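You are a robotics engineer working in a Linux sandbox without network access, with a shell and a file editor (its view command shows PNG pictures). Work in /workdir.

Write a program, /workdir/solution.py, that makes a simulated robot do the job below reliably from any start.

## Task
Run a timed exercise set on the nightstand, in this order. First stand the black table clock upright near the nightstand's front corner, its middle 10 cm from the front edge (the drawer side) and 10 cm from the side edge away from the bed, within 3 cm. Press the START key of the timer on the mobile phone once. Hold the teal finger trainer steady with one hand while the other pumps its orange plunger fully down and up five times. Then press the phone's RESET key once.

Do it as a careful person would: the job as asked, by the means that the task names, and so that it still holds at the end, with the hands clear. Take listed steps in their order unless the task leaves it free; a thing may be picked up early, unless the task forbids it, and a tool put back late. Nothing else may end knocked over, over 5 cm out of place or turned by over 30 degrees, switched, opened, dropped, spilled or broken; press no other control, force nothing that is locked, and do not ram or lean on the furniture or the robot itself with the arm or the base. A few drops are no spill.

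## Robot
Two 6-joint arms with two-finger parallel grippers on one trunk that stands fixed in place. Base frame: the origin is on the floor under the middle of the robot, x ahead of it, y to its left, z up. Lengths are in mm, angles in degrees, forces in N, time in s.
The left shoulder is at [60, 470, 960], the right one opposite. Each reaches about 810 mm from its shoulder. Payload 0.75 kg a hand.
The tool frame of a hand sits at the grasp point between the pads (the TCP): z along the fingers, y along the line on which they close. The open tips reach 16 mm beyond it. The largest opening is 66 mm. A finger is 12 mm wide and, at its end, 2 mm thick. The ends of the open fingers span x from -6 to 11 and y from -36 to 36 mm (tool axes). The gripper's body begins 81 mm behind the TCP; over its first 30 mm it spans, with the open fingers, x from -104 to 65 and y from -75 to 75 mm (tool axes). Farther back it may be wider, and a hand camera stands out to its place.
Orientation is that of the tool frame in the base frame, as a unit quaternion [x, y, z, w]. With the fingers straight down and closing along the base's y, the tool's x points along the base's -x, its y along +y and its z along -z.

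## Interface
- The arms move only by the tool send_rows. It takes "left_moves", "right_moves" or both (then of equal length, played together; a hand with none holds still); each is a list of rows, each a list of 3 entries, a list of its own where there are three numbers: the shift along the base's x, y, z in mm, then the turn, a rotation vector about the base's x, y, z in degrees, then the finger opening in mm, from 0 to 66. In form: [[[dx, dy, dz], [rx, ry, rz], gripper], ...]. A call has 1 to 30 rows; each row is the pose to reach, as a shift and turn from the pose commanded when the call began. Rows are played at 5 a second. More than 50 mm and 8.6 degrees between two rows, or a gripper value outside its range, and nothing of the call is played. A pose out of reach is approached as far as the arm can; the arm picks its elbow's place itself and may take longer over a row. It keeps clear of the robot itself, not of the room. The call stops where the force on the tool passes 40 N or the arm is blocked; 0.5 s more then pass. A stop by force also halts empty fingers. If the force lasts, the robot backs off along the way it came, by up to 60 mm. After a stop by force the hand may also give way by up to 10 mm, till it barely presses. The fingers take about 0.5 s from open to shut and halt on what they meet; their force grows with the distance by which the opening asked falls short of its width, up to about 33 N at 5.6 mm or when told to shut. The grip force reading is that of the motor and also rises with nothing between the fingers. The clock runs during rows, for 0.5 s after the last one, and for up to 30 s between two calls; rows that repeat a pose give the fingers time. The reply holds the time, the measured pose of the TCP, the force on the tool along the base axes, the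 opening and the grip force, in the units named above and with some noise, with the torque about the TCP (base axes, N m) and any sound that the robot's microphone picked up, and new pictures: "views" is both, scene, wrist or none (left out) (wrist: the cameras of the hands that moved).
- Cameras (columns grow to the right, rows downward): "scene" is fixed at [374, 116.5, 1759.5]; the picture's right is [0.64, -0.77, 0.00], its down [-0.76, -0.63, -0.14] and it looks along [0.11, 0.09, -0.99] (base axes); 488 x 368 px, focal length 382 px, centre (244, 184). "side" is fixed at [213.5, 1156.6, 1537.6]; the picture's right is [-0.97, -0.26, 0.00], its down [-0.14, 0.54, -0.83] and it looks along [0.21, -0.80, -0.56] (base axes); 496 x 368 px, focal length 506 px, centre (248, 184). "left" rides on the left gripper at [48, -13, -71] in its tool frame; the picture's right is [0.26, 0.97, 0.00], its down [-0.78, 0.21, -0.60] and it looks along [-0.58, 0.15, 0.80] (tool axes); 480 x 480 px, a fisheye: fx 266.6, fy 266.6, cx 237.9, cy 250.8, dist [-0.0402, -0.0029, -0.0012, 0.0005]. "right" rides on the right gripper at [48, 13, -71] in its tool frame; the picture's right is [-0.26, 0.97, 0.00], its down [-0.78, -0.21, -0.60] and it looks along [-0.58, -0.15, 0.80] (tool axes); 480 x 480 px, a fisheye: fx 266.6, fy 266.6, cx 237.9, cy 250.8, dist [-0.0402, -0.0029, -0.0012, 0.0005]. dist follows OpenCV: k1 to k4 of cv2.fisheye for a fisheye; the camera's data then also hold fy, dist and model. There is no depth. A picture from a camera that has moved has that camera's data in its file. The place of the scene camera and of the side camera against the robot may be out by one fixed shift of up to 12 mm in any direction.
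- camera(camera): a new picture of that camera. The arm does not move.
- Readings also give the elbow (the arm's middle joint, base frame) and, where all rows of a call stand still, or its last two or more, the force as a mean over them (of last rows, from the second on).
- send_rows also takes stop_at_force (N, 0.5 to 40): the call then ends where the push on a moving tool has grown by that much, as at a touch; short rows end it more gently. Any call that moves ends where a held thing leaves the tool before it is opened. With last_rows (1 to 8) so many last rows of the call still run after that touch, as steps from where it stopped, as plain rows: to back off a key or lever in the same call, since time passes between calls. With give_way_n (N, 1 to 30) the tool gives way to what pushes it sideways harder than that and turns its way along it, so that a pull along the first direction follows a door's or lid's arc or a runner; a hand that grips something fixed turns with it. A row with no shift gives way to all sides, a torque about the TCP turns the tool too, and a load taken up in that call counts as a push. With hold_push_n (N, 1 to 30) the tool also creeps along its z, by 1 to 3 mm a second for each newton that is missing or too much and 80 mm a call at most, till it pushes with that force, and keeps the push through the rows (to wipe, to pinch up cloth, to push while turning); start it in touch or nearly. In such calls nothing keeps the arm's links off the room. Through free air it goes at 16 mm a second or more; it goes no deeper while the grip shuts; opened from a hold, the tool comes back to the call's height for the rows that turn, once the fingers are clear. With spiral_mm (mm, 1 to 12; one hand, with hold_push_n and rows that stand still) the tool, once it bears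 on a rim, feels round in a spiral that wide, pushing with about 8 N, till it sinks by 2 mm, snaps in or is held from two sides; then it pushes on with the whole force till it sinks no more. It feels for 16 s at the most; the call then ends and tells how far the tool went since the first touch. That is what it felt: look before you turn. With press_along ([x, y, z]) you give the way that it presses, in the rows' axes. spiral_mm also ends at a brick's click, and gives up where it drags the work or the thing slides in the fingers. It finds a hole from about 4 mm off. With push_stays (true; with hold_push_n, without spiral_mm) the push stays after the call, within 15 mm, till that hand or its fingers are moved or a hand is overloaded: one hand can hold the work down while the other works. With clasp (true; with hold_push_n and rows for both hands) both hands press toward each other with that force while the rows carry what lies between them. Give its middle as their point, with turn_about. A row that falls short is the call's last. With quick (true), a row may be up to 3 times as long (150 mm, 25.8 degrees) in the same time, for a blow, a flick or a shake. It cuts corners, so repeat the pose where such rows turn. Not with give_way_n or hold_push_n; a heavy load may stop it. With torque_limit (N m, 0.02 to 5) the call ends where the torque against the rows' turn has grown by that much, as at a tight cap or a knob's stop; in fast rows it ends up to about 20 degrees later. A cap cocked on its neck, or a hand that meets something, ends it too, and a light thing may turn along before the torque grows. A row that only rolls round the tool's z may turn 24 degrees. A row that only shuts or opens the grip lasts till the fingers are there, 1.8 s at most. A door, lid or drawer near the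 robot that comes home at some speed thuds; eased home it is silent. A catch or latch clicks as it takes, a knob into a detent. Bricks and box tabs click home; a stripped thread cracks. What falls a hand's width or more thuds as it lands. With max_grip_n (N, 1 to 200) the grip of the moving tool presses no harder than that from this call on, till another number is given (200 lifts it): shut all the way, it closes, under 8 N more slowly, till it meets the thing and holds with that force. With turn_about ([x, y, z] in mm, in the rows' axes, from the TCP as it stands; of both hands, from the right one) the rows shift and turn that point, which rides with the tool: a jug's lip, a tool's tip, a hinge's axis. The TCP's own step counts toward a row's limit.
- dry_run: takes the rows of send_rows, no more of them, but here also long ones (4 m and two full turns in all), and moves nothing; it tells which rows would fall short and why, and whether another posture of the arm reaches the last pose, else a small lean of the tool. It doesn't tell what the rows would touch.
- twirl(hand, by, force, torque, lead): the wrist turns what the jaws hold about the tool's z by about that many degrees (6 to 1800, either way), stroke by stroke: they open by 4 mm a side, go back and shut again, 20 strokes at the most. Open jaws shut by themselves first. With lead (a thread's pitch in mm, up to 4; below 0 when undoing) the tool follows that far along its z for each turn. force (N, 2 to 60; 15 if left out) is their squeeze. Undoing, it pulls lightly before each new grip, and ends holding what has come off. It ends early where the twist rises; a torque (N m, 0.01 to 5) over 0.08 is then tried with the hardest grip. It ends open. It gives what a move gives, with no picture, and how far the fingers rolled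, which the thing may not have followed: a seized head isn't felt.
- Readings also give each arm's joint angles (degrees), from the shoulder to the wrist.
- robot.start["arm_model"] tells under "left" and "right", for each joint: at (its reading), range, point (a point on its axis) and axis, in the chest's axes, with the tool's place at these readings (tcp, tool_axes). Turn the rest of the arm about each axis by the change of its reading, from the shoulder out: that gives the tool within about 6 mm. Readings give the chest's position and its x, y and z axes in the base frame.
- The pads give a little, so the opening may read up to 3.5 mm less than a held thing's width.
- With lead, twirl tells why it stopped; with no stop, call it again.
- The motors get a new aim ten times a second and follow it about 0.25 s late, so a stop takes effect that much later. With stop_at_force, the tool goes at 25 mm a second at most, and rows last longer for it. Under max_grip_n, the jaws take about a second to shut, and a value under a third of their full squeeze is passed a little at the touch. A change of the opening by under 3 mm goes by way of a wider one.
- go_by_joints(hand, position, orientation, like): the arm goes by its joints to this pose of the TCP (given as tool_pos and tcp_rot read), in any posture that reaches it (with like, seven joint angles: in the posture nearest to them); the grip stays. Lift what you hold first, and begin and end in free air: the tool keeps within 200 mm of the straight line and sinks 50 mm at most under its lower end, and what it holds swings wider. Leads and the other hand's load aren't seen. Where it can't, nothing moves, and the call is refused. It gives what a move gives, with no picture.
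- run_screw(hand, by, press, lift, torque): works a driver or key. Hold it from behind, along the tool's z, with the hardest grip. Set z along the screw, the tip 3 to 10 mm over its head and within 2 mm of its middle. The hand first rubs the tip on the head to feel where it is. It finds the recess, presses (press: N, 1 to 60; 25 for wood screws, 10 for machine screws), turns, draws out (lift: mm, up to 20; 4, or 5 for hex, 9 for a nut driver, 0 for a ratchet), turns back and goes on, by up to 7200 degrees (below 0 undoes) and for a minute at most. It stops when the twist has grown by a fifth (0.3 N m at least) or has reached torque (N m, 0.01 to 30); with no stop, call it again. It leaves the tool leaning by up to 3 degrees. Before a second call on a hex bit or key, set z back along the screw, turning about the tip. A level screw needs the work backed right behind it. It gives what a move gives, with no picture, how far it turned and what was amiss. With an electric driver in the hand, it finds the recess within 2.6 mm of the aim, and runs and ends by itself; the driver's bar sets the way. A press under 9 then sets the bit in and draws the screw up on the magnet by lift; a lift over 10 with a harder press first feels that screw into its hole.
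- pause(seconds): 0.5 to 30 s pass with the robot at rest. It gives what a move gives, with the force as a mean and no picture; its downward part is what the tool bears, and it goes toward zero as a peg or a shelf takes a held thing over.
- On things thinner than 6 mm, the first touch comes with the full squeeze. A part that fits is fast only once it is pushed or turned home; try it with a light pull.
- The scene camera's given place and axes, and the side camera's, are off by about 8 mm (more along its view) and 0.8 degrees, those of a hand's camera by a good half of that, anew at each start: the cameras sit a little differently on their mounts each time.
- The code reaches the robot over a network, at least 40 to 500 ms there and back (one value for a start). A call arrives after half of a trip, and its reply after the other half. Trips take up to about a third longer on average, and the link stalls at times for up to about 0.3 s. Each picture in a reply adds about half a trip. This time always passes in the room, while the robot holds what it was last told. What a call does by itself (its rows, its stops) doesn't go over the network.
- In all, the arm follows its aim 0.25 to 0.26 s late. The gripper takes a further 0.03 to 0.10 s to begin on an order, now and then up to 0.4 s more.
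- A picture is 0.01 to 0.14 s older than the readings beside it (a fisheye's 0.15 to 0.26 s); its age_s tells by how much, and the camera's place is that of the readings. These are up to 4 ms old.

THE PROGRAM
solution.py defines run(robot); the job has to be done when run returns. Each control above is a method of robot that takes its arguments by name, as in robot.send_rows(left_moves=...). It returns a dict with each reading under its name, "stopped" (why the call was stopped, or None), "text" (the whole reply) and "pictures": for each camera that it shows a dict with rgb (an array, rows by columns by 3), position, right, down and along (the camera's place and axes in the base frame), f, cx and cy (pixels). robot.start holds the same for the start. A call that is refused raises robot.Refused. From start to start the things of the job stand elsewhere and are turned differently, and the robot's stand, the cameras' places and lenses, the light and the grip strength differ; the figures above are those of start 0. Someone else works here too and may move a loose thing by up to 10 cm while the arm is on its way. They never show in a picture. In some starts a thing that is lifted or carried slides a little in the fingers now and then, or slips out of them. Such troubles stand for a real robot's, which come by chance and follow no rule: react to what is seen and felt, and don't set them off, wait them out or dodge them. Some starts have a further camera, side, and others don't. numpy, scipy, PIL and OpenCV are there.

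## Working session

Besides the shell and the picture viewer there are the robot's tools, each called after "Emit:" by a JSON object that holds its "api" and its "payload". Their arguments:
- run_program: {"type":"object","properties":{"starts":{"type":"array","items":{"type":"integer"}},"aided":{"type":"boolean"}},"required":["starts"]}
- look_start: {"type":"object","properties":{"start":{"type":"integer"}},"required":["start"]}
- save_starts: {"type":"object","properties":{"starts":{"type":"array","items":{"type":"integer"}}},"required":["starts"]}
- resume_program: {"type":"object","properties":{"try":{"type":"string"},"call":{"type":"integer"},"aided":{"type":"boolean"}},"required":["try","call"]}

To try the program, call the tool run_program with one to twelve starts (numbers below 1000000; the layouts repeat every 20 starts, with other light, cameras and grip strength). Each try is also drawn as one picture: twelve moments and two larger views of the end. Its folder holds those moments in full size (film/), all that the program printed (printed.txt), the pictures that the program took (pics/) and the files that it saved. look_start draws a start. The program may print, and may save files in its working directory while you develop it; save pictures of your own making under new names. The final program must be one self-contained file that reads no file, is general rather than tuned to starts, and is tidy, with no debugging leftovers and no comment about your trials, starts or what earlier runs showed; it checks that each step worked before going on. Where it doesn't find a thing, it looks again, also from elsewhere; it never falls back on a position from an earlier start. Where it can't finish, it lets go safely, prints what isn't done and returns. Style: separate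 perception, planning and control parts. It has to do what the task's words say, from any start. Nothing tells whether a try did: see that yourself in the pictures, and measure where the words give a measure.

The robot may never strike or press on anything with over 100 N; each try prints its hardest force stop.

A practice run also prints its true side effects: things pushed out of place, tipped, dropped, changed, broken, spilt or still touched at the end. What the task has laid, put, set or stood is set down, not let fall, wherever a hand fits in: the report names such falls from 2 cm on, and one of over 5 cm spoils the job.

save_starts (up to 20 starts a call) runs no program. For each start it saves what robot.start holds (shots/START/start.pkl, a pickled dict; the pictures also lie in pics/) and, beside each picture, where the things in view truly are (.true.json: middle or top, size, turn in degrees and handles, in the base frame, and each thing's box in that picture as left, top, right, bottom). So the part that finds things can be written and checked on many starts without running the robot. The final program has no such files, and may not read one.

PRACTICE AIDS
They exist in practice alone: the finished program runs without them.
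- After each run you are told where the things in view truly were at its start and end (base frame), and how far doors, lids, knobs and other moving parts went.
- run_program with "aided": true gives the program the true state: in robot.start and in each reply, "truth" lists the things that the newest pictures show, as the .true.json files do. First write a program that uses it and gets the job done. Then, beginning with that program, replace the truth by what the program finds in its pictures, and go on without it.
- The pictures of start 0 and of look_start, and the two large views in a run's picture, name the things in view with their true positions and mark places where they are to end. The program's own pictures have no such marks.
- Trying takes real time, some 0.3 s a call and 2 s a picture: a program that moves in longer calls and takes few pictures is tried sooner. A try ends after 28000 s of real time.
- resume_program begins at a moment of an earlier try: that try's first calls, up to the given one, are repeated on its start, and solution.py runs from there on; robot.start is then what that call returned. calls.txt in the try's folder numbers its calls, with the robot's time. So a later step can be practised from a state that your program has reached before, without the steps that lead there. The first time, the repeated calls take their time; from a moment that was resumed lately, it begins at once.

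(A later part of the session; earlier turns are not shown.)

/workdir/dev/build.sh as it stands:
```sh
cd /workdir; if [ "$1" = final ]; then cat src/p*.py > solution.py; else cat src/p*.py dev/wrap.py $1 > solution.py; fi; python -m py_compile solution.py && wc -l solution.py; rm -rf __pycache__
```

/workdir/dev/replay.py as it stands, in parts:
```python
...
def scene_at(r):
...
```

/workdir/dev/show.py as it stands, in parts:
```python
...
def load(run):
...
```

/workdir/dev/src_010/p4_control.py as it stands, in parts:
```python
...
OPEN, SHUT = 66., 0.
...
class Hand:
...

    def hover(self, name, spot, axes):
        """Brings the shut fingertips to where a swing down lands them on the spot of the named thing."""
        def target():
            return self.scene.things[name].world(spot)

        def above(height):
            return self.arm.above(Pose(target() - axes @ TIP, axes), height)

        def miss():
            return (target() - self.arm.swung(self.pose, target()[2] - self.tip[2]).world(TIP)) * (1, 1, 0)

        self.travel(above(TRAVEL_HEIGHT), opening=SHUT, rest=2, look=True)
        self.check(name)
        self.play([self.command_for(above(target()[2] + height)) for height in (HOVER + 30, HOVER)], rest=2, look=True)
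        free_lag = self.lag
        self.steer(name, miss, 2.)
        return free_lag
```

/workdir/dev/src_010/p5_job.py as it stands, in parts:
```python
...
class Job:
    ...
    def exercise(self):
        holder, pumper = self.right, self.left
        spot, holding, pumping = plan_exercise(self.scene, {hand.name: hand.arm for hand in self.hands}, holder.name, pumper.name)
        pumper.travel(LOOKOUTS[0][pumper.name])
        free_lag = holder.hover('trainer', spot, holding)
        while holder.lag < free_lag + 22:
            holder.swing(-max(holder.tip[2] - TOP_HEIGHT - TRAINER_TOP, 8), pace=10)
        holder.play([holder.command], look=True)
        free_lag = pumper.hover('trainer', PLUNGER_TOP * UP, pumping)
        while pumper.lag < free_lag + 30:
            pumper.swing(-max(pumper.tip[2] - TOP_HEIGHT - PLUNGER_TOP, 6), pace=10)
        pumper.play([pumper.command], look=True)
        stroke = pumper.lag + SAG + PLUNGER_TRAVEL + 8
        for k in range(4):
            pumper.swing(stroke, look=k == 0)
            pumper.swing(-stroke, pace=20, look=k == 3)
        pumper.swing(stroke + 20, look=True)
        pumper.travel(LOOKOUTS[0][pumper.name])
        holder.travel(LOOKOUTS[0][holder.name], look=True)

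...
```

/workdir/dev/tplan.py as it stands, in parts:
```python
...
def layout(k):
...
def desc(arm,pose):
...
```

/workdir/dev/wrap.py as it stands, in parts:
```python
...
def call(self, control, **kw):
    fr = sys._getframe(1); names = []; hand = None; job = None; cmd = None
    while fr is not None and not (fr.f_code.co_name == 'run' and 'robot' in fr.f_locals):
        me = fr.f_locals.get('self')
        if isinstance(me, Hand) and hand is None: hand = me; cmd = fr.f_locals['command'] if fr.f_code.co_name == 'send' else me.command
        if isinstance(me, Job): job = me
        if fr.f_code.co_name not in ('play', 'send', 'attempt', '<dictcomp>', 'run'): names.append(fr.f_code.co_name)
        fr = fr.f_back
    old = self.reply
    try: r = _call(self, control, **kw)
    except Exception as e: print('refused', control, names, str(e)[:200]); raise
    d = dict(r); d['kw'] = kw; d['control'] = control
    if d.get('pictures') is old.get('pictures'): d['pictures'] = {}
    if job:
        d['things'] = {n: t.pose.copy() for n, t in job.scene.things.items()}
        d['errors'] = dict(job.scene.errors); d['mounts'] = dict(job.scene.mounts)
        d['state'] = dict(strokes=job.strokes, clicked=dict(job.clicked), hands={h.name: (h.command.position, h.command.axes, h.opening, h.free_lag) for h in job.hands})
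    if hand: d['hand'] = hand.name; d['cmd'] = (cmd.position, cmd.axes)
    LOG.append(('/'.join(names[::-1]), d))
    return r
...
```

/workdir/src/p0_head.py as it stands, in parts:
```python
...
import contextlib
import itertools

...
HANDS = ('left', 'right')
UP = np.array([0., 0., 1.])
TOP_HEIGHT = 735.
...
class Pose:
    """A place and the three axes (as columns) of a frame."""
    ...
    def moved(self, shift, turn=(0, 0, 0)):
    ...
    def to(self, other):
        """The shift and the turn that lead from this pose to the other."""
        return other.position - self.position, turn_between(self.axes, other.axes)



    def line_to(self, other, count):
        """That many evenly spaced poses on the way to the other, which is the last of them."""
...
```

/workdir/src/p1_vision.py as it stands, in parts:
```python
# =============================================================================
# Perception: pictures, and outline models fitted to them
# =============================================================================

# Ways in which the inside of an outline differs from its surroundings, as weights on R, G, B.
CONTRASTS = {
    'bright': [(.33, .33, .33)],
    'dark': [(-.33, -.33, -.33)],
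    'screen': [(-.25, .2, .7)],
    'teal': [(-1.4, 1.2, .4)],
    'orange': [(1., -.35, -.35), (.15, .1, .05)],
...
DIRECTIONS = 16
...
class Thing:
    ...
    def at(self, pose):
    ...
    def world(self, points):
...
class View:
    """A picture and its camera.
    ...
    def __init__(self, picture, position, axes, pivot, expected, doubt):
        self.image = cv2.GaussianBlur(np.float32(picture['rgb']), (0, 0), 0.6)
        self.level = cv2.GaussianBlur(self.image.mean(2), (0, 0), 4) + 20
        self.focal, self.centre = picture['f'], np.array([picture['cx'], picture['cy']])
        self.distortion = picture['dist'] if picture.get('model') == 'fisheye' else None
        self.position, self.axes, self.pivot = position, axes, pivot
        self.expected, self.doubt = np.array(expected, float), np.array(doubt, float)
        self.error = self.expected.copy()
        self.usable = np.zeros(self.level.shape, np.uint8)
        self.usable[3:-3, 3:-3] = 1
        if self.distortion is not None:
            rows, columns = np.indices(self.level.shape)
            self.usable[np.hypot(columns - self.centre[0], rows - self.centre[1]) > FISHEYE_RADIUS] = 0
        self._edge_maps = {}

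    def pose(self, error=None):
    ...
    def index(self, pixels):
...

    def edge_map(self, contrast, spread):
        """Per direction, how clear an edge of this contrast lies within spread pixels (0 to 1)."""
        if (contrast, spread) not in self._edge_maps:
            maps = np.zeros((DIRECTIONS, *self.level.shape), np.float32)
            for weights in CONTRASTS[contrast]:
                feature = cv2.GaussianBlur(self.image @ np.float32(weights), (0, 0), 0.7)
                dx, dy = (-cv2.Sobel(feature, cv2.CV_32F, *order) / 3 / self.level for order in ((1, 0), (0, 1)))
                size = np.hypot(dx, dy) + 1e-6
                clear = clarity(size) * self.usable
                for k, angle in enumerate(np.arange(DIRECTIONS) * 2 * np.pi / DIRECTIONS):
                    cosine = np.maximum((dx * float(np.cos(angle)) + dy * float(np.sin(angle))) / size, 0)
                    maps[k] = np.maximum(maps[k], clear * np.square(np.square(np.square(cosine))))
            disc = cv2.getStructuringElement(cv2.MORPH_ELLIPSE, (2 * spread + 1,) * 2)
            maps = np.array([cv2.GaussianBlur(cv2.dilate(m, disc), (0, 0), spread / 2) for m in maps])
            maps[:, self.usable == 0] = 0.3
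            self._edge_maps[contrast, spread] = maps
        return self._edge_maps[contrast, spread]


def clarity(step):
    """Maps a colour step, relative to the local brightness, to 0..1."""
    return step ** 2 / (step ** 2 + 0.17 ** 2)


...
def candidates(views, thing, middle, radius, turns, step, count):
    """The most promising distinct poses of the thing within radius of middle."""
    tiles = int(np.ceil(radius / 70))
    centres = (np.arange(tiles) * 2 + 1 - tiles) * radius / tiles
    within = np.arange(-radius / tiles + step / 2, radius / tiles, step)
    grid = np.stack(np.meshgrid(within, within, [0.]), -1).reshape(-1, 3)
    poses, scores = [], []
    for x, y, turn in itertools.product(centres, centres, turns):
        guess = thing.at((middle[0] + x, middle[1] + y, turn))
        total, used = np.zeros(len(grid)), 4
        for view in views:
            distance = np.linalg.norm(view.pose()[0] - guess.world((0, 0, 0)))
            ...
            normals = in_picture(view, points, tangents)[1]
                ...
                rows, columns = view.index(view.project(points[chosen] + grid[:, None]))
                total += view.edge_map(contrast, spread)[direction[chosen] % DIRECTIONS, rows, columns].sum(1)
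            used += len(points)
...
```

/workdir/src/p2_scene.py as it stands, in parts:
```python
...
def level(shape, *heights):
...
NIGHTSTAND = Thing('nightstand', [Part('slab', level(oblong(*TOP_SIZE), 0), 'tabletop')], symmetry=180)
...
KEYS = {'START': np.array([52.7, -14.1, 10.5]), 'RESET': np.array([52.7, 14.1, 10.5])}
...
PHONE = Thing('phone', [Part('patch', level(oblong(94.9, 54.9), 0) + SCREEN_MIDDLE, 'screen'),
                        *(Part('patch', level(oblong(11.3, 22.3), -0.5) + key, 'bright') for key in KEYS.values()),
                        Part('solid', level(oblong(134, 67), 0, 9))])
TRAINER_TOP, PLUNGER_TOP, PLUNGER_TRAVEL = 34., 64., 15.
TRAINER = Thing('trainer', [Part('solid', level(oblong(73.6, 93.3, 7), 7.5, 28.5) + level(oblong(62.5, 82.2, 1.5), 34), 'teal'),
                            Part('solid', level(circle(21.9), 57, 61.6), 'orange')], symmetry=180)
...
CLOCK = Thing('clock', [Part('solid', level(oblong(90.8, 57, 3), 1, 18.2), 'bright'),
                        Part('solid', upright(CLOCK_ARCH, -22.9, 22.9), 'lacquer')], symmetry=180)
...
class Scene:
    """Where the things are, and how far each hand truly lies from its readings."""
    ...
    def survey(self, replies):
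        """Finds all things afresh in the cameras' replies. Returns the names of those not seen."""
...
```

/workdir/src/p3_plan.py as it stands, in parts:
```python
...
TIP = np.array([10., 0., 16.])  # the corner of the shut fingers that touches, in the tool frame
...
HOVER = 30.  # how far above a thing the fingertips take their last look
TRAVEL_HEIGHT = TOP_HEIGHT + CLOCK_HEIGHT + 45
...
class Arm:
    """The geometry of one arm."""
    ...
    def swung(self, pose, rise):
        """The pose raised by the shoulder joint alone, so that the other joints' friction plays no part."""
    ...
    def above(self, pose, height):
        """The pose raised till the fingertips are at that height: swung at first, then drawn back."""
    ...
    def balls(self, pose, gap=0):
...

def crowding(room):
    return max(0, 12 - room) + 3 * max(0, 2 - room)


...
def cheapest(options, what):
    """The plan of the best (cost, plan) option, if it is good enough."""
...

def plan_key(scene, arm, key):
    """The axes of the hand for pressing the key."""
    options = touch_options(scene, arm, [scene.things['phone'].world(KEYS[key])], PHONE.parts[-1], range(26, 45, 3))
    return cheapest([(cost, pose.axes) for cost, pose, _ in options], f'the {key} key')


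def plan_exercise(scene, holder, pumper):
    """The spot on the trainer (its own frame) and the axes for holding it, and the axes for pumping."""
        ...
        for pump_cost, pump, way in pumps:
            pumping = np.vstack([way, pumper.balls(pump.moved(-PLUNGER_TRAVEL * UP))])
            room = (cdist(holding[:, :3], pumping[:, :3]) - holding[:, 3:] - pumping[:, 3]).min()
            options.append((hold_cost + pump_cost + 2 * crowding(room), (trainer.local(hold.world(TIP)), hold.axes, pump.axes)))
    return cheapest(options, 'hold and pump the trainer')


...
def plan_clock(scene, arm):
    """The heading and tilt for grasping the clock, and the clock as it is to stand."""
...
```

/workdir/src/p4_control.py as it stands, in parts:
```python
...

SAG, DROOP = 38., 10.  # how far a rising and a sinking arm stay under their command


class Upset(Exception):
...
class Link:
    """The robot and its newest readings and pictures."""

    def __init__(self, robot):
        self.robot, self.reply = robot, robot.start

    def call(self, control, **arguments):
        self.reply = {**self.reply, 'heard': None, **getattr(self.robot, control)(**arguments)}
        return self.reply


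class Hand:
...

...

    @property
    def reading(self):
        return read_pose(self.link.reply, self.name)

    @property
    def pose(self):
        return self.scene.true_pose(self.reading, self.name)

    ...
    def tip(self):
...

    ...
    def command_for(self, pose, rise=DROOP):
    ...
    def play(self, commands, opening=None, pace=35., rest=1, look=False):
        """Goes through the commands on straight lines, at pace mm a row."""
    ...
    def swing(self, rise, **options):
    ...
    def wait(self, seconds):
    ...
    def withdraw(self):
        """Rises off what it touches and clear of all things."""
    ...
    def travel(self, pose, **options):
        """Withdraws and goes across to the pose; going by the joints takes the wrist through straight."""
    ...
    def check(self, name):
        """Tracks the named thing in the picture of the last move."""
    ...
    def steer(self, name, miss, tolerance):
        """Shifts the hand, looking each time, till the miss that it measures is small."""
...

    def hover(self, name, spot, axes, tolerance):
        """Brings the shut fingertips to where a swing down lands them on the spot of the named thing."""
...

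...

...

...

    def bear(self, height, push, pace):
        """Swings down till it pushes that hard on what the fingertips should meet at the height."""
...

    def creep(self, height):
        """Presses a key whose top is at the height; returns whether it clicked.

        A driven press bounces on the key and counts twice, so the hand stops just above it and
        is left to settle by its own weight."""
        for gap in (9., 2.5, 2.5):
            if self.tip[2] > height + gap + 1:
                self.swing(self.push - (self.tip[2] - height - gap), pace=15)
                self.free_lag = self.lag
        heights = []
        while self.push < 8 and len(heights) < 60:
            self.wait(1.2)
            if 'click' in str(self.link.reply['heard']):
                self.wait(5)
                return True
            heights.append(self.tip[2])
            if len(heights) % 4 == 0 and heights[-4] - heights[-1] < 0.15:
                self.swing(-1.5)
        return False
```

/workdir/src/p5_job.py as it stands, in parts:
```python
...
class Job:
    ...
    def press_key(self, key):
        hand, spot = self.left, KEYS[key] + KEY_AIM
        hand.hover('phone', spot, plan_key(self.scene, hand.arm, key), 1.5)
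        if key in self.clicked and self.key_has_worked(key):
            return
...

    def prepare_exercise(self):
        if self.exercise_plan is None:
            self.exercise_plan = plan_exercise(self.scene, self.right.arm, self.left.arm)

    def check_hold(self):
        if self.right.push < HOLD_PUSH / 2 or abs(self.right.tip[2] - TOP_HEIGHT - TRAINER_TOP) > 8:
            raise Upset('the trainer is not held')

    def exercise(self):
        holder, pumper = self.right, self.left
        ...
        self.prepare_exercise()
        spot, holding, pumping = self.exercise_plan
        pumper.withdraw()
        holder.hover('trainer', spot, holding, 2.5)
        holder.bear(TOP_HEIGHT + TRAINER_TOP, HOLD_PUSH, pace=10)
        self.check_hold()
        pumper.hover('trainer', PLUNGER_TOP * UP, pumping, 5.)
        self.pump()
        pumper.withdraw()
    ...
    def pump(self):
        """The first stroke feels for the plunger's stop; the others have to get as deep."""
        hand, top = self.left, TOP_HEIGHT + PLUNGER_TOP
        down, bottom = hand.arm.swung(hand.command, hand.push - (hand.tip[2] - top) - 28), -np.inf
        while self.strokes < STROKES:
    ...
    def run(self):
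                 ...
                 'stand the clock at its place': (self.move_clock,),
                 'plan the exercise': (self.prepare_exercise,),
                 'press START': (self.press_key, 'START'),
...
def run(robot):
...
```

```bash
cd /workdir && cp -r src dev/src_027 && python - <<'E'
import re
def sub(f,a,b):
    s=open(f).read(); assert s.count(a)==1,(f,a,s.count(a)); open(f,'w').write(s.replace(a,b))
f='src/p0_head.py'
sub(f,"other.axes)\n\n\n\n    def line_to","other.axes)\n\n    def line_to")
f='src/p1_vision.py'
sub(f,"# =============================================================================\n# Perception: pictures","\n\n# =============================================================================\n# Perception: pictures")
sub(f,"        self._edge_maps = {}\n","")
s=open(f).read()
a=s.index("    def edge_map"); b=s.index("def clarity")
s=s[:a]+'''    def edge_map(self, contrast, spread):
        """Per direction, how clear an edge of this contrast lies within spread pixels (0 to 255)."""
        maps = np.zeros((DIRECTIONS, *self.level.shape), np.uint8)
        for weights in CONTRASTS[contrast]:
            feature = cv2.GaussianBlur(self.image @ np.float32(weights), (0, 0), 0.7)
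            dx, dy = (-cv2.Sobel(feature, cv2.CV_32F, *order) / 3 / self.level for order in ((1, 0), (0, 1)))
            size = np.hypot(dx, dy) + 1e-6
            clear = 255 * clarity(size) * self.usable
            for k, angle in enumerate(np.arange(DIRECTIONS) * 2 * np.pi / DIRECTIONS):
                cosine = np.maximum((dx * float(np.cos(angle)) + dy * float(np.sin(angle))) / size, 0)
                maps[k] = np.maximum(maps[k], clear * np.square(np.square(np.square(cosine))))
        disc = cv2.getStructuringElement(cv2.MORPH_ELLIPSE, (2 * spread + 1,) * 2)
        maps = np.array([cv2.GaussianBlur(cv2.dilate(layer, disc), (0, 0), spread / 2) for layer in maps])
        maps[:, self.usable == 0] = 77
        return maps


'''+s[b:]
open(f,'w').write(s)
sub(f,"    poses, scores = [], []\n    for x, y, turn","    poses, scores, edge_map = [], [], functools.lru_cache(None)(View.edge_map)\n    for x, y, turn")
sub(f,"view.edge_map(contrast, spread)[direction","edge_map(view, contrast, spread)[direction")
sub('src/p0_head.py',"import itertools","import functools\nimport itertools")

f='src/p3_plan.py'
sub(f,'''def crowding(room):''','''def room_between(balls, others):
    return (cdist(balls[:, :3], others[:, :3]) - balls[:, 3:] - others[:, 3]).min()


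def crowding(room):''')
sub(f,'''def plan_key(scene, arm, key):
    """The axes of the hand for pressing the key."""''','''def plan_key(scene, arm, key, other_arm):
    """The axes of the hand for pressing the key, clear of the balls round the other arm."""''')
sub(f,'''    return cheapest([(cost, pose.axes) for cost, pose, _ in options], f'the {key} key')''',
'''    return cheapest([(cost + 2 * crowding(room_between(way, other_arm)), pose.axes) for cost, pose, way in options],
                    f'the {key} key')''')
sub(f,'''            pumping = np.vstack([way, pumper.balls(pump.moved(-PLUNGER_TRAVEL * UP))])
            room = (cdist(holding[:, :3], pumping[:, :3]) - holding[:, 3:] - pumping[:, 3]).min()
''','''            room = room_between(holding, np.vstack([way, pumper.balls(pump.moved(-PLUNGER_TRAVEL * UP))]))
''')
E
cat > dev/tplan2.py <<'E'
from tplan import *
start=pickle.load(open('shots/0/start.pkl','rb')); arms={h:Arm(start,h) for h in HANDS}
for k in range(20):
    TP=layout(k); sc=Scene(); sc.things={m.name:m.at(TP[m.name]) for m in(PHONE,TRAINER,CLOCK,NIGHTSTAND)}
    h,t,pl=plan_clock(sc,arms['right']); sc.things['clock']=pl
    spot,ha,pa=plan_exercise(sc,arms['right'],arms['left']); tr=sc.things['trainer']
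    H=Pose(tr.world(spot)-ha@TIP,ha); a=arms['right'].balls(arms['right'].swung(H,HOVER))
    s=f"{k} hold {spot[:2].round()} {desc(arms['right'],H)}"
    for o in (a+(0,-1000,0,0),a):
        ax=plan_key(sc,arms['left'],'START',o); p=Pose(sc.things['phone'].world(KEYS['START'])-ax@TIP,ax)
        way=np.vstack([arms['left'].balls(arms['left'].above(p,z)) for z in (740,780,820,870,913)])
        s+=f" | {desc(arms['left'],p)} room {room_between(way,a):.0f}"
    print(s)
E
python dev/tplan2.py
```

```text
0 hold [22. 33.] h66(21) t47 r25 sp78 b22 | h-34(-0) t35 r-0 sp66 b24 room 41 | h-34(-0) t35 r-0 sp66 b24 room 41
1 hold [22. 33.] h91(41) t39 r50 sp80 b41 | h-33(-0) t26 r0 sp87 b31 room 75 | h-33(-0) t26 r0 sp87 b31 room 75
2 hold [22. 33.] h37(-21) t47 r-50 sp108 b20 | h-33(-0) t26 r0 sp87 b31 room 69 | h-33(-0) t26 r0 sp87 b31 room 69
3 hold [22. 33.] h33(-21) t55 r-50 sp160 b26 | h-39(0) t32 r0 sp65 b28 room 47 | h-39(0) t32 r0 sp65 b28 room 47
4 hold [22. 33.] h36(-21) t39 r-50 sp95 b25 | h-33(-0) t26 r0 sp87 b31 room 59 | h-33(-0) t26 r0 sp87 b31 room 59
5 hold [ 22. -33.] h87(41) t47 r25 sp60 b42 | h-30(0) t38 r0 sp64 b21 room 88 | h-30(0) t38 r0 sp64 b21 room 88
6 hold [-22.  33.] h77(21) t47 r50 sp115 b20 | h-32(0) t26 r0 sp135 b23 room 73 | h-32(0) t26 r0 sp135 b23 room 73
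7 hold [22. 33.] h90(40) t55 r0 sp69 b42 | h-33(-0) t26 r0 sp87 b31 room 58 | h-33(-0) t26 r0 sp87 b31 room 58
8 hold [-22. -33.] h36(-21) t47 r-50 sp88 b22 | h-33(-0) t26 r0 sp87 b31 room 48 | h-33(-0) t26 r0 sp87 b31 room 48
9 hold [-22.  33.] h87(41) t39 r50 sp83 b40 | h-34(-0) t35 r-0 sp66 b24 room 79 | h-34(-0) t35 r-0 sp66 b24 room 79
10 hold [-22. -33.] h38(-21) t47 r-50 sp125 b20 | h-33(-0) t26 r0 sp87 b31 room 87 | h-33(-0) t26 r0 sp87 b31 room 87
11 hold [22. 33.] h40(-21) t39 r-50 sp95 b24 | h-32(0) t26 r0 sp135 b23 room 74 | h-32(0) t26 r0 sp135 b23 room 74
12 hold [22. 33.] h71(21) t39 r50 sp71 b28 | h-33(-0) t26 r0 sp87 b31 room 40 | h-33(-0) t26 r0 sp87 b31 room 40
13 hold [-22. -33.] h74(21) t47 r50 sp65 b24 | h-32(0) t26 r0 sp135 b23 room 38 | h-32(0) t26 r0 sp135 b23 room 38
14 hold [ 22. -33.] h74(20) t39 r-50 sp72 b27 | h-33(-0) t26 r0 sp87 b31 room 30 | h-33(-0) t26 r0 sp87 b31 room 30
15 hold [ 22. -33.] h70(21) t39 r50 sp98 b24 | h-33(-0) t26 r0 sp87 b31 room 70 | h-33(-0) t26 r0 sp87 b31 room 70
16 hold [ 22. -33.] h85(41) t39 r50 sp113 b37 | h-34(-0) t35 r-0 sp66 b24 room 114 | h-34(-0) t35 r-0 sp66 b24 room 114
17 hold [22. 33.] h56(-1) t39 r-50 sp58 b23 | h-33(-0) t26 r0 sp87 b31 room 19 | h-33(-0) t26 r0 sp87 b31 room 19
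18 hold [ 22. -33.] h67(21) t55 r25 sp95 b22 | h-34(0) t35 r0 sp67 b24 room 40 | h-34(0) t35 r0 sp67 b24 room 40
19 hold [-22. -33.] h89(41) t39 r50 sp93 b39 | h-38(0) t26 r0 sp95 b29 room 61 | h-38(0) t26 r0 sp95 b29 room 61
```

```bash
cd /workdir && python - <<'E'
def sub(f,a,b):
    s=open(f).read(); assert s.count(a)==1,(f,a,s.count(a)); open(f,'w').write(s.replace(a,b))
f='src/p4_control.py'
sub(f,'''SAG, DROOP = 38., 10.  # how far a rising and a sinking arm stay under their command
''','''SAG, DROOP = 38., 10.  # how far a rising and a sinking arm stay under their command
REACH_STIFFNESS = 7.  # N for each mm by which the arm's reach trails its command
''')
sub(f,'''    """The robot and its newest readings and pictures."""

    def __init__(self, robot):
        self.robot, self.reply = robot, robot.start

    def call(self, control, **arguments):
        self.reply = {**self.reply, 'heard': None, **getattr(self.robot, control)(**arguments)}
        return self.reply
''','''    """The robot, its newest readings and pictures, and the number of clicks that it has heard."""

    def __init__(self, robot):
        self.robot, self.reply, self.clicks = robot, robot.start, 0

    def call(self, control, **arguments):
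        reply = getattr(self.robot, control)(**arguments)
        self.reply = {**self.reply, **reply}
        self.clicks += str(reply.get('heard')).count('click')
        return self.reply
''')
s=open(f).read()
a=s.index("    def hover("); b=s.index("    def bear(")
s=s[:a]+'''    def hover(self, name, spot, axes):
        """Brings the shut fingertips over the spot of the named thing, looking on the way."""
        def above(height):
            return self.arm.above(Pose(self.scene.things[name].world(spot) - axes @ TIP, axes), height)

        self.travel(above(TRAVEL_HEIGHT), opening=SHUT, look=True)
        for height in sorted({PLUNGER_TOP, round(spot[2], 1)}, reverse=True):
            self.check(name)
            self.play([self.command_for(above(TOP_HEIGHT + height + HOVER))], rest=2, look=True)
        self.free_lag = self.lag

    def aim(self, name, spot, tolerance):
        """Steers the hovering fingertips to where a swing down lands them on the spot."""
        def miss():
            target = self.scene.things[name].world(spot)
            return (target - self.arm.swung(self.pose, target[2] - self.tip[2]).world(TIP)) * (1, 1, 0)

        self.steer(name, miss, tolerance)

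'''+s[b:]
a=s.index("    def creep(")
s=s[:a]+'''    def creep(self, height):
        """Presses a key whose top is at the height; returns whether it clicked.

        A tip that slides on a key makes it count twice. So the hand stops just above the key, with
        no pull left on its elbow, and is left to settle by its own weight."""
        clicks, heights = self.link.clicks, []
        for gap in (9., 2., 2.):
            if self.tip[2] > height + gap + 1:
                slack = self.command.moved(self.force * (1, 1, 0) / REACH_STIFFNESS)
                self.play([self.arm.swung(slack, self.push - (self.tip[2] - height - gap))], pace=15)
                self.free_lag = self.lag
        while self.link.clicks == clicks:
            heights.append(self.tip[2])
            if self.push > 8 or len(heights) > 60:
                return False
            if len(heights) % 4 == 0 and heights[-4] - heights[-1] < 0.15:
                self.swing(-1.5)
            else:
                self.wait(1.2)
        self.wait(4.5)
        return True
'''
s=s.replace('''    @property
    def lag(self):''','''    @property
    def force(self):
        return np.array(self.link.reply[self.name + '_contact_force'])

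    @property
    def lag(self):''')
open(f,'w').write(s)

f='src/p5_job.py'
sub(f,'''        hand.hover('phone', spot, plan_key(self.scene, hand.arm, key), 1.5)
''','''        hand.hover('phone', spot, plan_key(self.scene, hand.arm, key, self.right.arm.balls(self.right.pose)))
        hand.aim('phone', spot, 1.5)
''')
s=open(f).read()
a=s.index("    def prepare_exercise("); b=s.index("    def check_hold(")
s=s[:a]+'''    def prepare_exercise(self):
        """Brings the holding hand over the trainer, so that the set fits into the timer's run."""
        if self.exercise_plan is None:
            spot, holding, pumping = plan_exercise(self.scene, self.right.arm, self.left.arm)
            self.right.hover('trainer', spot, holding)
            self.right.aim('trainer', spot, 2.5)
            self.exercise_plan = spot, pumping

'''+s[b:]
open(f,'w').write(s)
sub(f,'''        spot, holding, pumping = self.exercise_plan
        pumper.withdraw()
        holder.hover('trainer', spot, holding, 2.5)
''','''        spot, pumping = self.exercise_plan
        self.link.call('camera', camera=holder.name)
        holder.aim('trainer', spot, 4.)
''')
sub(f,'''        pumper.hover('trainer', PLUNGER_TOP * UP, pumping, 5.)
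''','''        pumper.hover('trainer', PLUNGER_TOP * UP, pumping)
        pumper.aim('trainer', PLUNGER_TOP * UP, 5.)
''')
sub(f,"(hand.tip[2] - top) - 28)","(hand.tip[2] - top) - 38)")
sub(f,"'plan the exercise'","'get ready to hold the trainer'")
sub('dev/wrap.py',"    old = self.reply\n","    old = self.reply; n0 = self.clicks; self.reply = {**self.reply, 'heard': None}\n")
E
sh dev/build.sh && cat > dev/tmem.py <<'E'
from replay import *
import resource,time
L=load(sys.argv[1]); idx=[i for i,(t,r) in enumerate(L) if r.get('control')=='camera'][:4]
sc=scene_at(L[idx[0]][1]); t0=time.time(); m0=resource.getrusage(0).ru_maxrss
print(sc.survey({L[i][1]['kw']['camera']:L[i][1] for i in idx if 'look_around' in L[i][0]}),{n:t.pose for n,t in sc.things.items()},time.time()-t0,m0//1024,resource.getrusage(0).ru_maxrss//1024)
print(L[idx[-1]+2][1]['things'])
E
python dev/tmem.py 027_start7/
```

```text
1242 solution.py
[] {'phone': array([536.07, 186.05, 315.55]), 'trainer': array([456.9 ,  57.44,  77.51]), 'nightstand': array([644.68, 199.06,  45.58]), 'clock': array([560.67,   1.5 ,  31.22])} 5.121241092681885 111 193
{'phone': array([536.07, 186.07, 315.56]), 'trainer': array([456.91,  57.48,  77.54]), 'nightstand': array([644.68, 199.09,  45.58]), 'clock': array([560.67,   1.52,  31.22])}
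```

Emit:
{"api": "run_program", "payload": {"starts": [12,15,21,22,23,24,25,26,27,28], "aided": true}}

```text
start 12: the program ran to its end; ended at 280 s after 129 calls; force stops 1, the hardest at 40 N; side effects: none; picture: runs/028_start12/film.png
truly, at the start (base frame, mm): table clock middle [511.0, -18.0, 802.0], turned -149.0 degrees; nightstand top top [523.0, 297.0, 735.0], turned -135.0 degrees; phone start key middle [565.0, 137.0, 745.0], slid to -0.0 (shut 0.0, open 1.0); finger press trainer middle [460.0, 78.0, 752.0], turned -135.0 degrees; trainer plunger middle [460.0, 78.0, 788.0], slid to -0.0 (shut 0.0, open 15.0); phone reset key middle [584.0, 157.0, 745.0], slid to -0.0 (shut 0.0, open 1.0); mobile phone middle [537.0, 184.0, 740.0], turned -45.0 degrees; bedside lamp switch middle [673.0, 232.0, 782.0], slid to -0.0 (shut 0.0, open 4.0); bedside lamp middle [764.0, 212.0, 1132.0], turned -135.0 degrees
truly, at the end (base frame, mm): table clock middle [375.0, 158.0, 802.0], turned -140.0 degrees; nightstand top top [523.0, 297.0, 735.0], turned -135.0 degrees; phone start key middle [564.0, 137.0, 745.0], slid to -0.0 (shut 0.0, open 1.0); finger press trainer middle [461.0, 79.0, 752.0], turned -134.0 degrees; trainer plunger middle [461.0, 79.0, 788.0], slid to -0.0 (shut 0.0, open 15.0); phone reset key middle [584.0, 157.0, 745.0], slid to -0.0 (shut 0.0, open 1.0); mobile phone middle [537.0, 184.0, 740.0], turned -45.0 degrees
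truly, parts that move: phone start key slides from 0 (shut) to 1 (open) mm: -0 at the start, -0 to 1 on the way, -0 at the end; trainer plunger slides from 0 (shut) to 15 (open) mm: -0 at the start, -0 to 15 on the way, -0 at the end; phone reset key slides from 0 (shut) to 1 (open) mm: -0 at the start, -0 to 1 on the way, -0 at the end; bedside lamp switch slides from 0 (shut) to 4 (open) mm: -0 at the start, -0 to -0 on the way, -0 at the end; top nightstand drawer slides from 0 (shut) to 330 (open) mm: 0 at the start, 0 to 0 on the way, 0 at the end
Looking again: the left hand fell short (stopped in row 2 (left hand): the force on the tool passed its limit at 40 N (the readings are from after the stop); the commanded pose is now the measured one).

start 15: the program ran to its end; ended at 210 s after 111 calls; force stops 0; side effects: finger trainer was pushed out of place; picture: runs/028_start15/film.png
truly, at the start (base frame, mm): table clock middle [556.0, 8.0, 802.0], turned -149.0 degrees; nightstand top top [523.0, 297.0, 735.0], turned -135.0 degrees; phone start key middle [565.0, 137.0, 745.0], slid to -0.0 (shut 0.0, open 1.0); finger press trainer middle [460.0, 50.0, 752.0], turned -34.0 degrees; trainer plunger middle [460.0, 50.0, 788.0], slid to -0.0 (shut 0.0, open 15.0); phone reset key middle [584.0, 157.0, 745.0], slid to -0.0 (shut 0.0, open 1.0); mobile phone middle [537.0, 184.0, 740.0], turned -45.0 degrees; bedside lamp switch middle [673.0, 232.0, 782.0], slid to -0.0 (shut 0.0, open 4.0); bedside lamp middle [764.0, 212.0, 1132.0], turned -135.0 degrees; top nightstand drawer middle [586.0, 253.0, 600.0], slid to 0.0 (shut 0.0, open 330.0)
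truly, at the end (base frame, mm): table clock middle [371.0, 165.0, 802.0], turned -127.0 degrees; nightstand top top [523.0, 297.0, 735.0], turned -135.0 degrees; phone start key middle [565.0, 137.0, 745.0], slid to -0.0 (shut 0.0, open 1.0); finger press trainer middle [498.0, -13.0, 752.0], turned -39.0 degrees; trainer plunger middle [498.0, -13.0, 788.0], slid to -0.0 (shut 0.0, open 15.0); phone reset key middle [584.0, 156.0, 745.0], slid to -0.0 (shut 0.0, open 1.0)
truly, parts that move: phone start key slides from 0 (shut) to 1 (open) mm: -0 at the start, -0 to 1 on the way, -0 at the end; trainer plunger slides from 0 (shut) to 15 (open) mm: -0 at the start, -0 to 15 on the way, -0 at the end; phone reset key slides from 0 (shut) to 1 (open) mm: -0 at the start, -0 to 1 on the way, -0 at the end; bedside lamp switch slides from 0 (shut) to 4 (open) mm: -0 at the start, -0 to -0 on the way, -0 at the end; top nightstand drawer slides from 0 (shut) to 330 (open) mm: 0 at the start, 0 to 0 on the way, 0 at the end
Looking again: the trainer or a thing beside it is not where it was.

start 21: the program ran to its end; ended at 175 s after 99 calls; force stops 0; side effects: none; picture: runs/028_start21/film.png
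truly, at the start (base frame, mm): table clock middle [551.0, 15.0, 802.0], turned -149.0 degrees; nightstand top top [523.0, 297.0, 735.0], turned -135.0 degrees; phone start key middle [565.0, 137.0, 745.0], slid to -0.0 (shut 0.0, open 1.0); finger press trainer middle [433.0, 47.0, 752.0], turned -131.0 degrees; trainer plunger middle [433.0, 47.0, 788.0], slid to -0.0 (shut 0.0, open 15.0); phone reset key middle [584.0, 157.0, 745.0], slid to -0.0 (shut 0.0, open 1.0); mobile phone middle [537.0, 184.0, 740.0], turned -45.0 degrees; bedside lamp switch middle [673.0, 232.0, 782.0], slid to -0.0 (shut 0.0, open 4.0); bedside lamp middle [764.0, 212.0, 1132.0], turned -135.0 degrees
truly, at the end (base frame, mm): table clock middle [374.0, 166.0, 802.0], turned -137.0 degrees; nightstand top top [523.0, 297.0, 735.0], turned -135.0 degrees; phone start key middle [565.0, 137.0, 745.0], slid to -0.0 (shut 0.0, open 1.0); finger press trainer middle [433.0, 47.0, 752.0], turned -130.0 degrees; trainer plunger middle [433.0, 47.0, 788.0], slid to -0.0 (shut 0.0, open 15.0); phone reset key middle [584.0, 157.0, 745.0], slid to -0.0 (shut 0.0, open 1.0); mobile phone middle [537.0, 184.0, 740.0], turned -45.0 degrees
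truly, parts that move: phone start key slides from 0 (shut) to 1 (open) mm: -0 at the start, -0 to 1 on the way, -0 at the end; trainer plunger slides from 0 (shut) to 15 (open) mm: -0 at the start, -0 to 15 on the way, -0 at the end; phone reset key slides from 0 (shut) to 1 (open) mm: -0 at the start, -0 to 1 on the way, -0 at the end; bedside lamp switch slides from 0 (shut) to 4 (open) mm: -0 at the start, -0 to -0 on the way, -0 at the end; top nightstand drawer slides from 0 (shut) to 330 (open) mm: 0 at the start, 0 to 0 on the way, 0 at the end

start 22: the program ran to its end; ended at 171 s after 104 calls; force stops 0; side effects: none; picture: runs/028_start22/film.png
truly, at the start (base frame, mm): table clock middle [525.0, -50.0, 802.0], turned -149.0 degrees; nightstand top top [523.0, 297.0, 735.0], turned -135.0 degrees; phone start key middle [565.0, 137.0, 745.0], slid to -0.0 (shut 0.0, open 1.0); finger press trainer middle [444.0, 65.0, 752.0], turned 128.0 degrees; trainer plunger middle [444.0, 65.0, 788.0], slid to -0.0 (shut 0.0, open 15.0); phone reset key middle [584.0, 157.0, 745.0], slid to -0.0 (shut 0.0, open 1.0); mobile phone middle [537.0, 184.0, 740.0], turned -45.0 degrees; bedside lamp switch middle [673.0, 232.0, 782.0], slid to -0.0 (shut 0.0, open 4.0); bedside lamp middle [764.0, 212.0, 1132.0], turned -135.0 degrees
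truly, at the end (base frame, mm): table clock middle [376.0, 164.0, 802.0], turned -137.0 degrees; nightstand top top [523.0, 297.0, 735.0], turned -135.0 degrees; phone start key middle [565.0, 137.0, 745.0], slid to -0.0 (shut 0.0, open 1.0); finger press trainer middle [444.0, 65.0, 752.0], turned 127.0 degrees; trainer plunger middle [444.0, 65.0, 788.0], slid to -0.0 (shut 0.0, open 15.0); phone reset key middle [584.0, 157.0, 745.0], slid to -0.0 (shut 0.0, open 1.0)
truly, parts that move: phone start key slides from 0 (shut) to 1 (open) mm: -0 at the start, -0 to 1 on the way, -0 at the end; trainer plunger slides from 0 (shut) to 15 (open) mm: -0 at the start, -0 to 15 on the way, -0 at the end; phone reset key slides from 0 (shut) to 1 (open) mm: -0 at the start, -0 to 1 on the way, -0 at the end; bedside lamp switch slides from 0 (shut) to 4 (open) mm: -0 at the start, -0 to -0 on the way, -0 at the end; top nightstand drawer slides from 0 (shut) to 330 (open) mm: 0 at the start, 0 to 0 on the way, 0 at the end

start 23: the program ran to its end; ended at 185 s after 104 calls; force stops 0; side effects: none; picture: runs/028_start23/film.png
truly, at the start (base frame, mm): table clock middle [560.0, -72.0, 802.0], turned -149.0 degrees; nightstand top top [523.0, 226.0, 735.0], turned -135.0 degrees; phone start key middle [565.0, 66.0, 745.0], slid to -0.0 (shut 0.0, open 1.0); finger press trainer middle [463.0, 1.0, 752.0], turned 120.0 degrees; trainer plunger middle [463.0, 1.0, 788.0], slid to -0.0 (shut 0.0, open 15.0); phone reset key middle [584.0, 86.0, 745.0], slid to -0.0 (shut 0.0, open 1.0); mobile phone middle [537.0, 113.0, 740.0], turned -45.0 degrees
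truly, at the end (base frame, mm): table clock middle [384.0, 92.0, 802.0], turned -140.0 degrees; nightstand top top [523.0, 226.0, 735.0], turned -135.0 degrees; phone start key middle [565.0, 66.0, 745.0], slid to -0.0 (shut 0.0, open 1.0); finger press trainer middle [464.0, 2.0, 752.0], turned 119.0 degrees; trainer plunger middle [464.0, 2.0, 788.0], slid to -0.0 (shut 0.0, open 15.0); phone reset key middle [585.0, 86.0, 745.0], slid to -0.0 (shut 0.0, open 1.0); mobile phone middle [538.0, 113.0, 740.0], turned -45.0 degrees
truly, parts that move: phone start key slides from 0 (shut) to 1 (open) mm: -0 at the start, -0 to 1 on the way, -0 at the end; trainer plunger slides from 0 (shut) to 15 (open) mm: -0 at the start, -0 to 15 on the way, -0 at the end; phone reset key slides from 0 (shut) to 1 (open) mm: -0 at the start, -0 to 1 on the way, -0 at the end; bedside lamp switch slides from 0 (shut) to 4 (open) mm: -0 at the start, -0 to -0 on the way, -0 at the end; top nightstand drawer slides from 0 (shut) to 330 (open) mm: 0 at the start, 0 to 0 on the way, 0 at the end

start 24: the program ran to its end; ended at 208 s after 119 calls; force stops 0; side effects: none; picture: runs/028_start24/film.png
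truly, at the start (base frame, mm): table clock middle [521.0, -42.0, 802.0], turned -149.0 degrees; nightstand top top [523.0, 297.0, 735.0], turned -135.0 degrees; phone start key middle [565.0, 137.0, 745.0], slid to -0.0 (shut 0.0, open 1.0); finger press trainer middle [452.0, 47.0, 752.0], turned 119.0 degrees; trainer plunger middle [452.0, 47.0, 788.0], slid to -0.0 (shut 0.0, open 15.0); phone reset key middle [584.0, 157.0, 745.0], slid to -0.0 (shut 0.0, open 1.0); mobile phone middle [537.0, 184.0, 740.0], turned -45.0 degrees; bedside lamp switch middle [673.0, 232.0, 782.0], slid to -0.0 (shut 0.0, open 4.0); bedside lamp middle [764.0, 212.0, 1132.0], turned -135.0 degrees
truly, at the end (base frame, mm): table clock middle [376.0, 172.0, 802.0], turned -137.0 degrees; nightstand top top [523.0, 297.0, 735.0], turned -135.0 degrees; phone start key middle [564.0, 137.0, 745.0], slid to -0.0 (shut 0.0, open 1.0); finger press trainer middle [452.0, 47.0, 752.0], turned 119.0 degrees; trainer plunger middle [452.0, 47.0, 788.0], slid to -0.0 (shut 0.0, open 15.0); phone reset key middle [584.0, 157.0, 745.0], slid to -0.0 (shut 0.0, open 1.0)
truly, parts that move: phone start key slides from 0 (shut) to 1 (open) mm: -0 at the start, -0 to 1 on the way, -0 at the end; trainer plunger slides from 0 (shut) to 15 (open) mm: -0 at the start, -0 to 15 on the way, -0 at the end; phone reset key slides from 0 (shut) to 1 (open) mm: -0 at the start, -0 to 1 on the way, -0 at the end; bedside lamp switch slides from 0 (shut) to 4 (open) mm: -0 at the start, -0 to -0 on the way, -0 at the end; top nightstand drawer slides from 0 (shut) to 330 (open) mm: 0 at the start, 0 to 0 on the way, 0 at the end
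Looking again: the clock stands off its place.

start 25: the program ran to its end; ended at 163 s after 91 calls; force stops 0; side effects: none; picture: runs/028_start25/film.png
truly, at the start (base frame, mm): table clock middle [605.0, -39.0, 802.0], turned -149.0 degrees; nightstand top top [594.0, 297.0, 735.0], turned -135.0 degrees; phone start key middle [635.0, 137.0, 745.0], slid to -0.0 (shut 0.0, open 1.0); finger press trainer middle [499.0, 42.0, 752.0], turned -27.0 degrees; trainer plunger middle [499.0, 42.0, 788.0], slid to -0.0 (shut 0.0, open 15.0); phone reset key middle [655.0, 157.0, 745.0], slid to -0.0 (shut 0.0, open 1.0); mobile phone middle [608.0, 184.0, 740.0], turned -45.0 degrees; bedside lamp switch middle [744.0, 232.0, 782.0], slid to -0.0 (shut 0.0, open 4.0)
truly, at the end (base frame, mm): table clock middle [447.0, 166.0, 802.0], turned -131.0 degrees; nightstand top top [594.0, 297.0, 735.0], turned -135.0 degrees; phone start key middle [635.0, 137.0, 745.0], slid to -0.0 (shut 0.0, open 1.0); finger press trainer middle [499.0, 42.0, 752.0], turned -27.0 degrees; trainer plunger middle [499.0, 42.0, 788.0], slid to -0.0 (shut 0.0, open 15.0); phone reset key middle [655.0, 157.0, 745.0], slid to -0.0 (shut 0.0, open 1.0)
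truly, parts that move: phone start key slides from 0 (shut) to 1 (open) mm: -0 at the start, -0 to 1 on the way, -0 at the end; trainer plunger slides from 0 (shut) to 15 (open) mm: -0 at the start, -0 to 15 on the way, -0 at the end; phone reset key slides from 0 (shut) to 1 (open) mm: -0 at the start, -0 to 1 on the way, -0 at the end; bedside lamp switch slides from 0 (shut) to 4 (open) mm: -0 at the start, -0 to -0 on the way, -0 at the end; top nightstand drawer slides from 0 (shut) to 330 (open) mm: 0 at the start, 0 to 0 on the way, 0 at the end

start 26: the program ran to its end; ended at 180 s after 104 calls; force stops 0; side effects: none; picture: runs/028_start26/film.png
truly, at the start (base frame, mm): table clock middle [464.0, -13.0, 802.0], turned -149.0 degrees; nightstand top top [488.0, 332.0, 735.0], turned -135.0 degrees; phone start key middle [529.0, 172.0, 745.0], slid to -0.0 (shut 0.0, open 1.0); finger press trainer middle [404.0, 93.0, 752.0], turned 148.0 degrees; trainer plunger middle [404.0, 93.0, 788.0], slid to -0.0 (shut 0.0, open 15.0); phone reset key middle [549.0, 192.0, 745.0], slid to -0.0 (shut 0.0, open 1.0); mobile phone middle [502.0, 219.0, 740.0], turned -45.0 degrees; bedside lamp switch middle [638.0, 267.0, 782.0], slid to -0.0 (shut 0.0, open 4.0); bedside lamp middle [728.0, 248.0, 1132.0], turned -135.0 degrees; top nightstand drawer middle [551.0, 288.0, 600.0], slid to 0.0 (shut 0.0, open 330.0)
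truly, at the end (base frame, mm): table clock middle [342.0, 209.0, 802.0], turned -121.0 degrees; nightstand top top [488.0, 332.0, 735.0], turned -135.0 degrees; phone start key middle [529.0, 172.0, 745.0], slid to -0.0 (shut 0.0, open 1.0); finger press trainer middle [404.0, 93.0, 752.0], turned 148.0 degrees; trainer plunger middle [404.0, 93.0, 788.0], slid to -0.0 (shut 0.0, open 15.0); phone reset key middle [549.0, 192.0, 745.0], slid to -0.0 (shut 0.0, open 1.0); mobile phone middle [502.0, 219.0, 740.0], turned -45.0 degrees
truly, parts that move: phone start key slides from 0 (shut) to 1 (open) mm: -0 at the start, -0 to 1 on the way, -0 at the end; trainer plunger slides from 0 (shut) to 15 (open) mm: -0 at the start, -0 to 15 on the way, -0 at the end; phone reset key slides from 0 (shut) to 1 (open) mm: -0 at the start, -0 to 1 on the way, -0 at the end; bedside lamp switch slides from 0 (shut) to 4 (open) mm: -0 at the start, -0 to -0 on the way, -0 at the end; top nightstand drawer slides from 0 (shut) to 330 (open) mm: 0 at the start, 0 to 0 on the way, 0 at the end

start 27: the program ran to its end; ended at 177 s after 98 calls; force stops 0; side effects: none; picture: runs/028_start27/film.png
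truly, at the start (base frame, mm): table clock middle [560.0, -1.0, 802.0], turned -149.0 degrees; nightstand top top [523.0, 297.0, 735.0], turned -135.0 degrees; phone start key middle [565.0, 137.0, 745.0], slid to -0.0 (shut 0.0, open 1.0); finger press trainer middle [456.0, 56.0, 752.0], turned -103.0 degrees; trainer plunger middle [456.0, 56.0, 788.0], slid to -0.0 (shut 0.0, open 15.0); phone reset key middle [584.0, 157.0, 745.0], slid to -0.0 (shut 0.0, open 1.0); mobile phone middle [537.0, 184.0, 740.0], turned -45.0 degrees; bedside lamp switch middle [673.0, 232.0, 782.0], slid to -0.0 (shut 0.0, open 4.0)
truly, at the end (base frame, mm): table clock middle [379.0, 169.0, 802.0], turned -136.0 degrees; nightstand top top [523.0, 297.0, 735.0], turned -135.0 degrees; phone start key middle [565.0, 137.0, 745.0], slid to -0.0 (shut 0.0, open 1.0); finger press trainer middle [456.0, 56.0, 752.0], turned -103.0 degrees; trainer plunger middle [456.0, 56.0, 788.0], slid to -0.0 (shut 0.0, open 15.0); phone reset key middle [584.0, 157.0, 745.0], slid to -0.0 (shut 0.0, open 1.0); mobile phone middle [537.0, 184.0, 740.0], turned -45.0 degrees
truly, parts that move: phone start key slides from 0 (shut) to 1 (open) mm: -0 at the start, -0 to 1 on the way, -0 at the end; trainer plunger slides from 0 (shut) to 15 (open) mm: -0 at the start, -0 to 15 on the way, -0 at the end; phone reset key slides from 0 (shut) to 1 (open) mm: -0 at the start, -0 to 1 on the way, -0 at the end; bedside lamp switch slides from 0 (shut) to 4 (open) mm: -0 at the start, -0 to -0 on the way, -0 at the end; top nightstand drawer slides from 0 (shut) to 330 (open) mm: 0 at the start, 0 to 0 on the way, 0 at the end

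start 28: the program ran to its end; ended at 174 s after 105 calls; force stops 0; side effects: none; picture: runs/028_start28/film.png
truly, at the start (base frame, mm): table clock middle [537.0, -34.0, 802.0], turned -149.0 degrees; nightstand top top [523.0, 297.0, 735.0], turned -135.0 degrees; phone start key middle [565.0, 137.0, 745.0], slid to -0.0 (shut 0.0, open 1.0); finger press trainer middle [460.0, 62.0, 752.0], turned -76.0 degrees; trainer plunger middle [460.0, 62.0, 788.0], slid to -0.0 (shut 0.0, open 15.0); phone reset key middle [584.0, 157.0, 745.0], slid to -0.0 (shut 0.0, open 1.0); mobile phone middle [537.0, 184.0, 740.0], turned -45.0 degrees; bedside lamp switch middle [673.0, 232.0, 782.0], slid to -0.0 (shut 0.0, open 4.0)
truly, at the end (base frame, mm): table clock middle [374.0, 167.0, 802.0], turned -137.0 degrees; nightstand top top [523.0, 297.0, 735.0], turned -135.0 degrees; phone start key middle [564.0, 137.0, 745.0], slid to -0.0 (shut 0.0, open 1.0); finger press trainer middle [460.0, 62.0, 752.0], turned -76.0 degrees; trainer plunger middle [460.0, 62.0, 788.0], slid to -0.0 (shut 0.0, open 15.0); phone reset key middle [584.0, 157.0, 745.0], slid to -0.0 (shut 0.0, open 1.0); mobile phone middle [537.0, 184.0, 740.0], turned -45.0 degrees
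truly, parts that move: phone start key slides from 0 (shut) to 1 (open) mm: -0 at the start, -0 to 1 on the way, -0 at the end; trainer plunger slides from 0 (shut) to 15 (open) mm: -0 at the start, -0 to 15 on the way, -0 at the end; phone reset key slides from 0 (shut) to 1 (open) mm: -0 at the start, -0 to 1 on the way, -0 at the end; bedside lamp switch slides from 0 (shut) to 4 (open) mm: -0 at the start, -0 to -0 on the way, -0 at the end; top nightstand drawer slides from 0 (shut) to 330 (open) mm: 0 at the start, 0 to 0 on the way, 0 at the end
```

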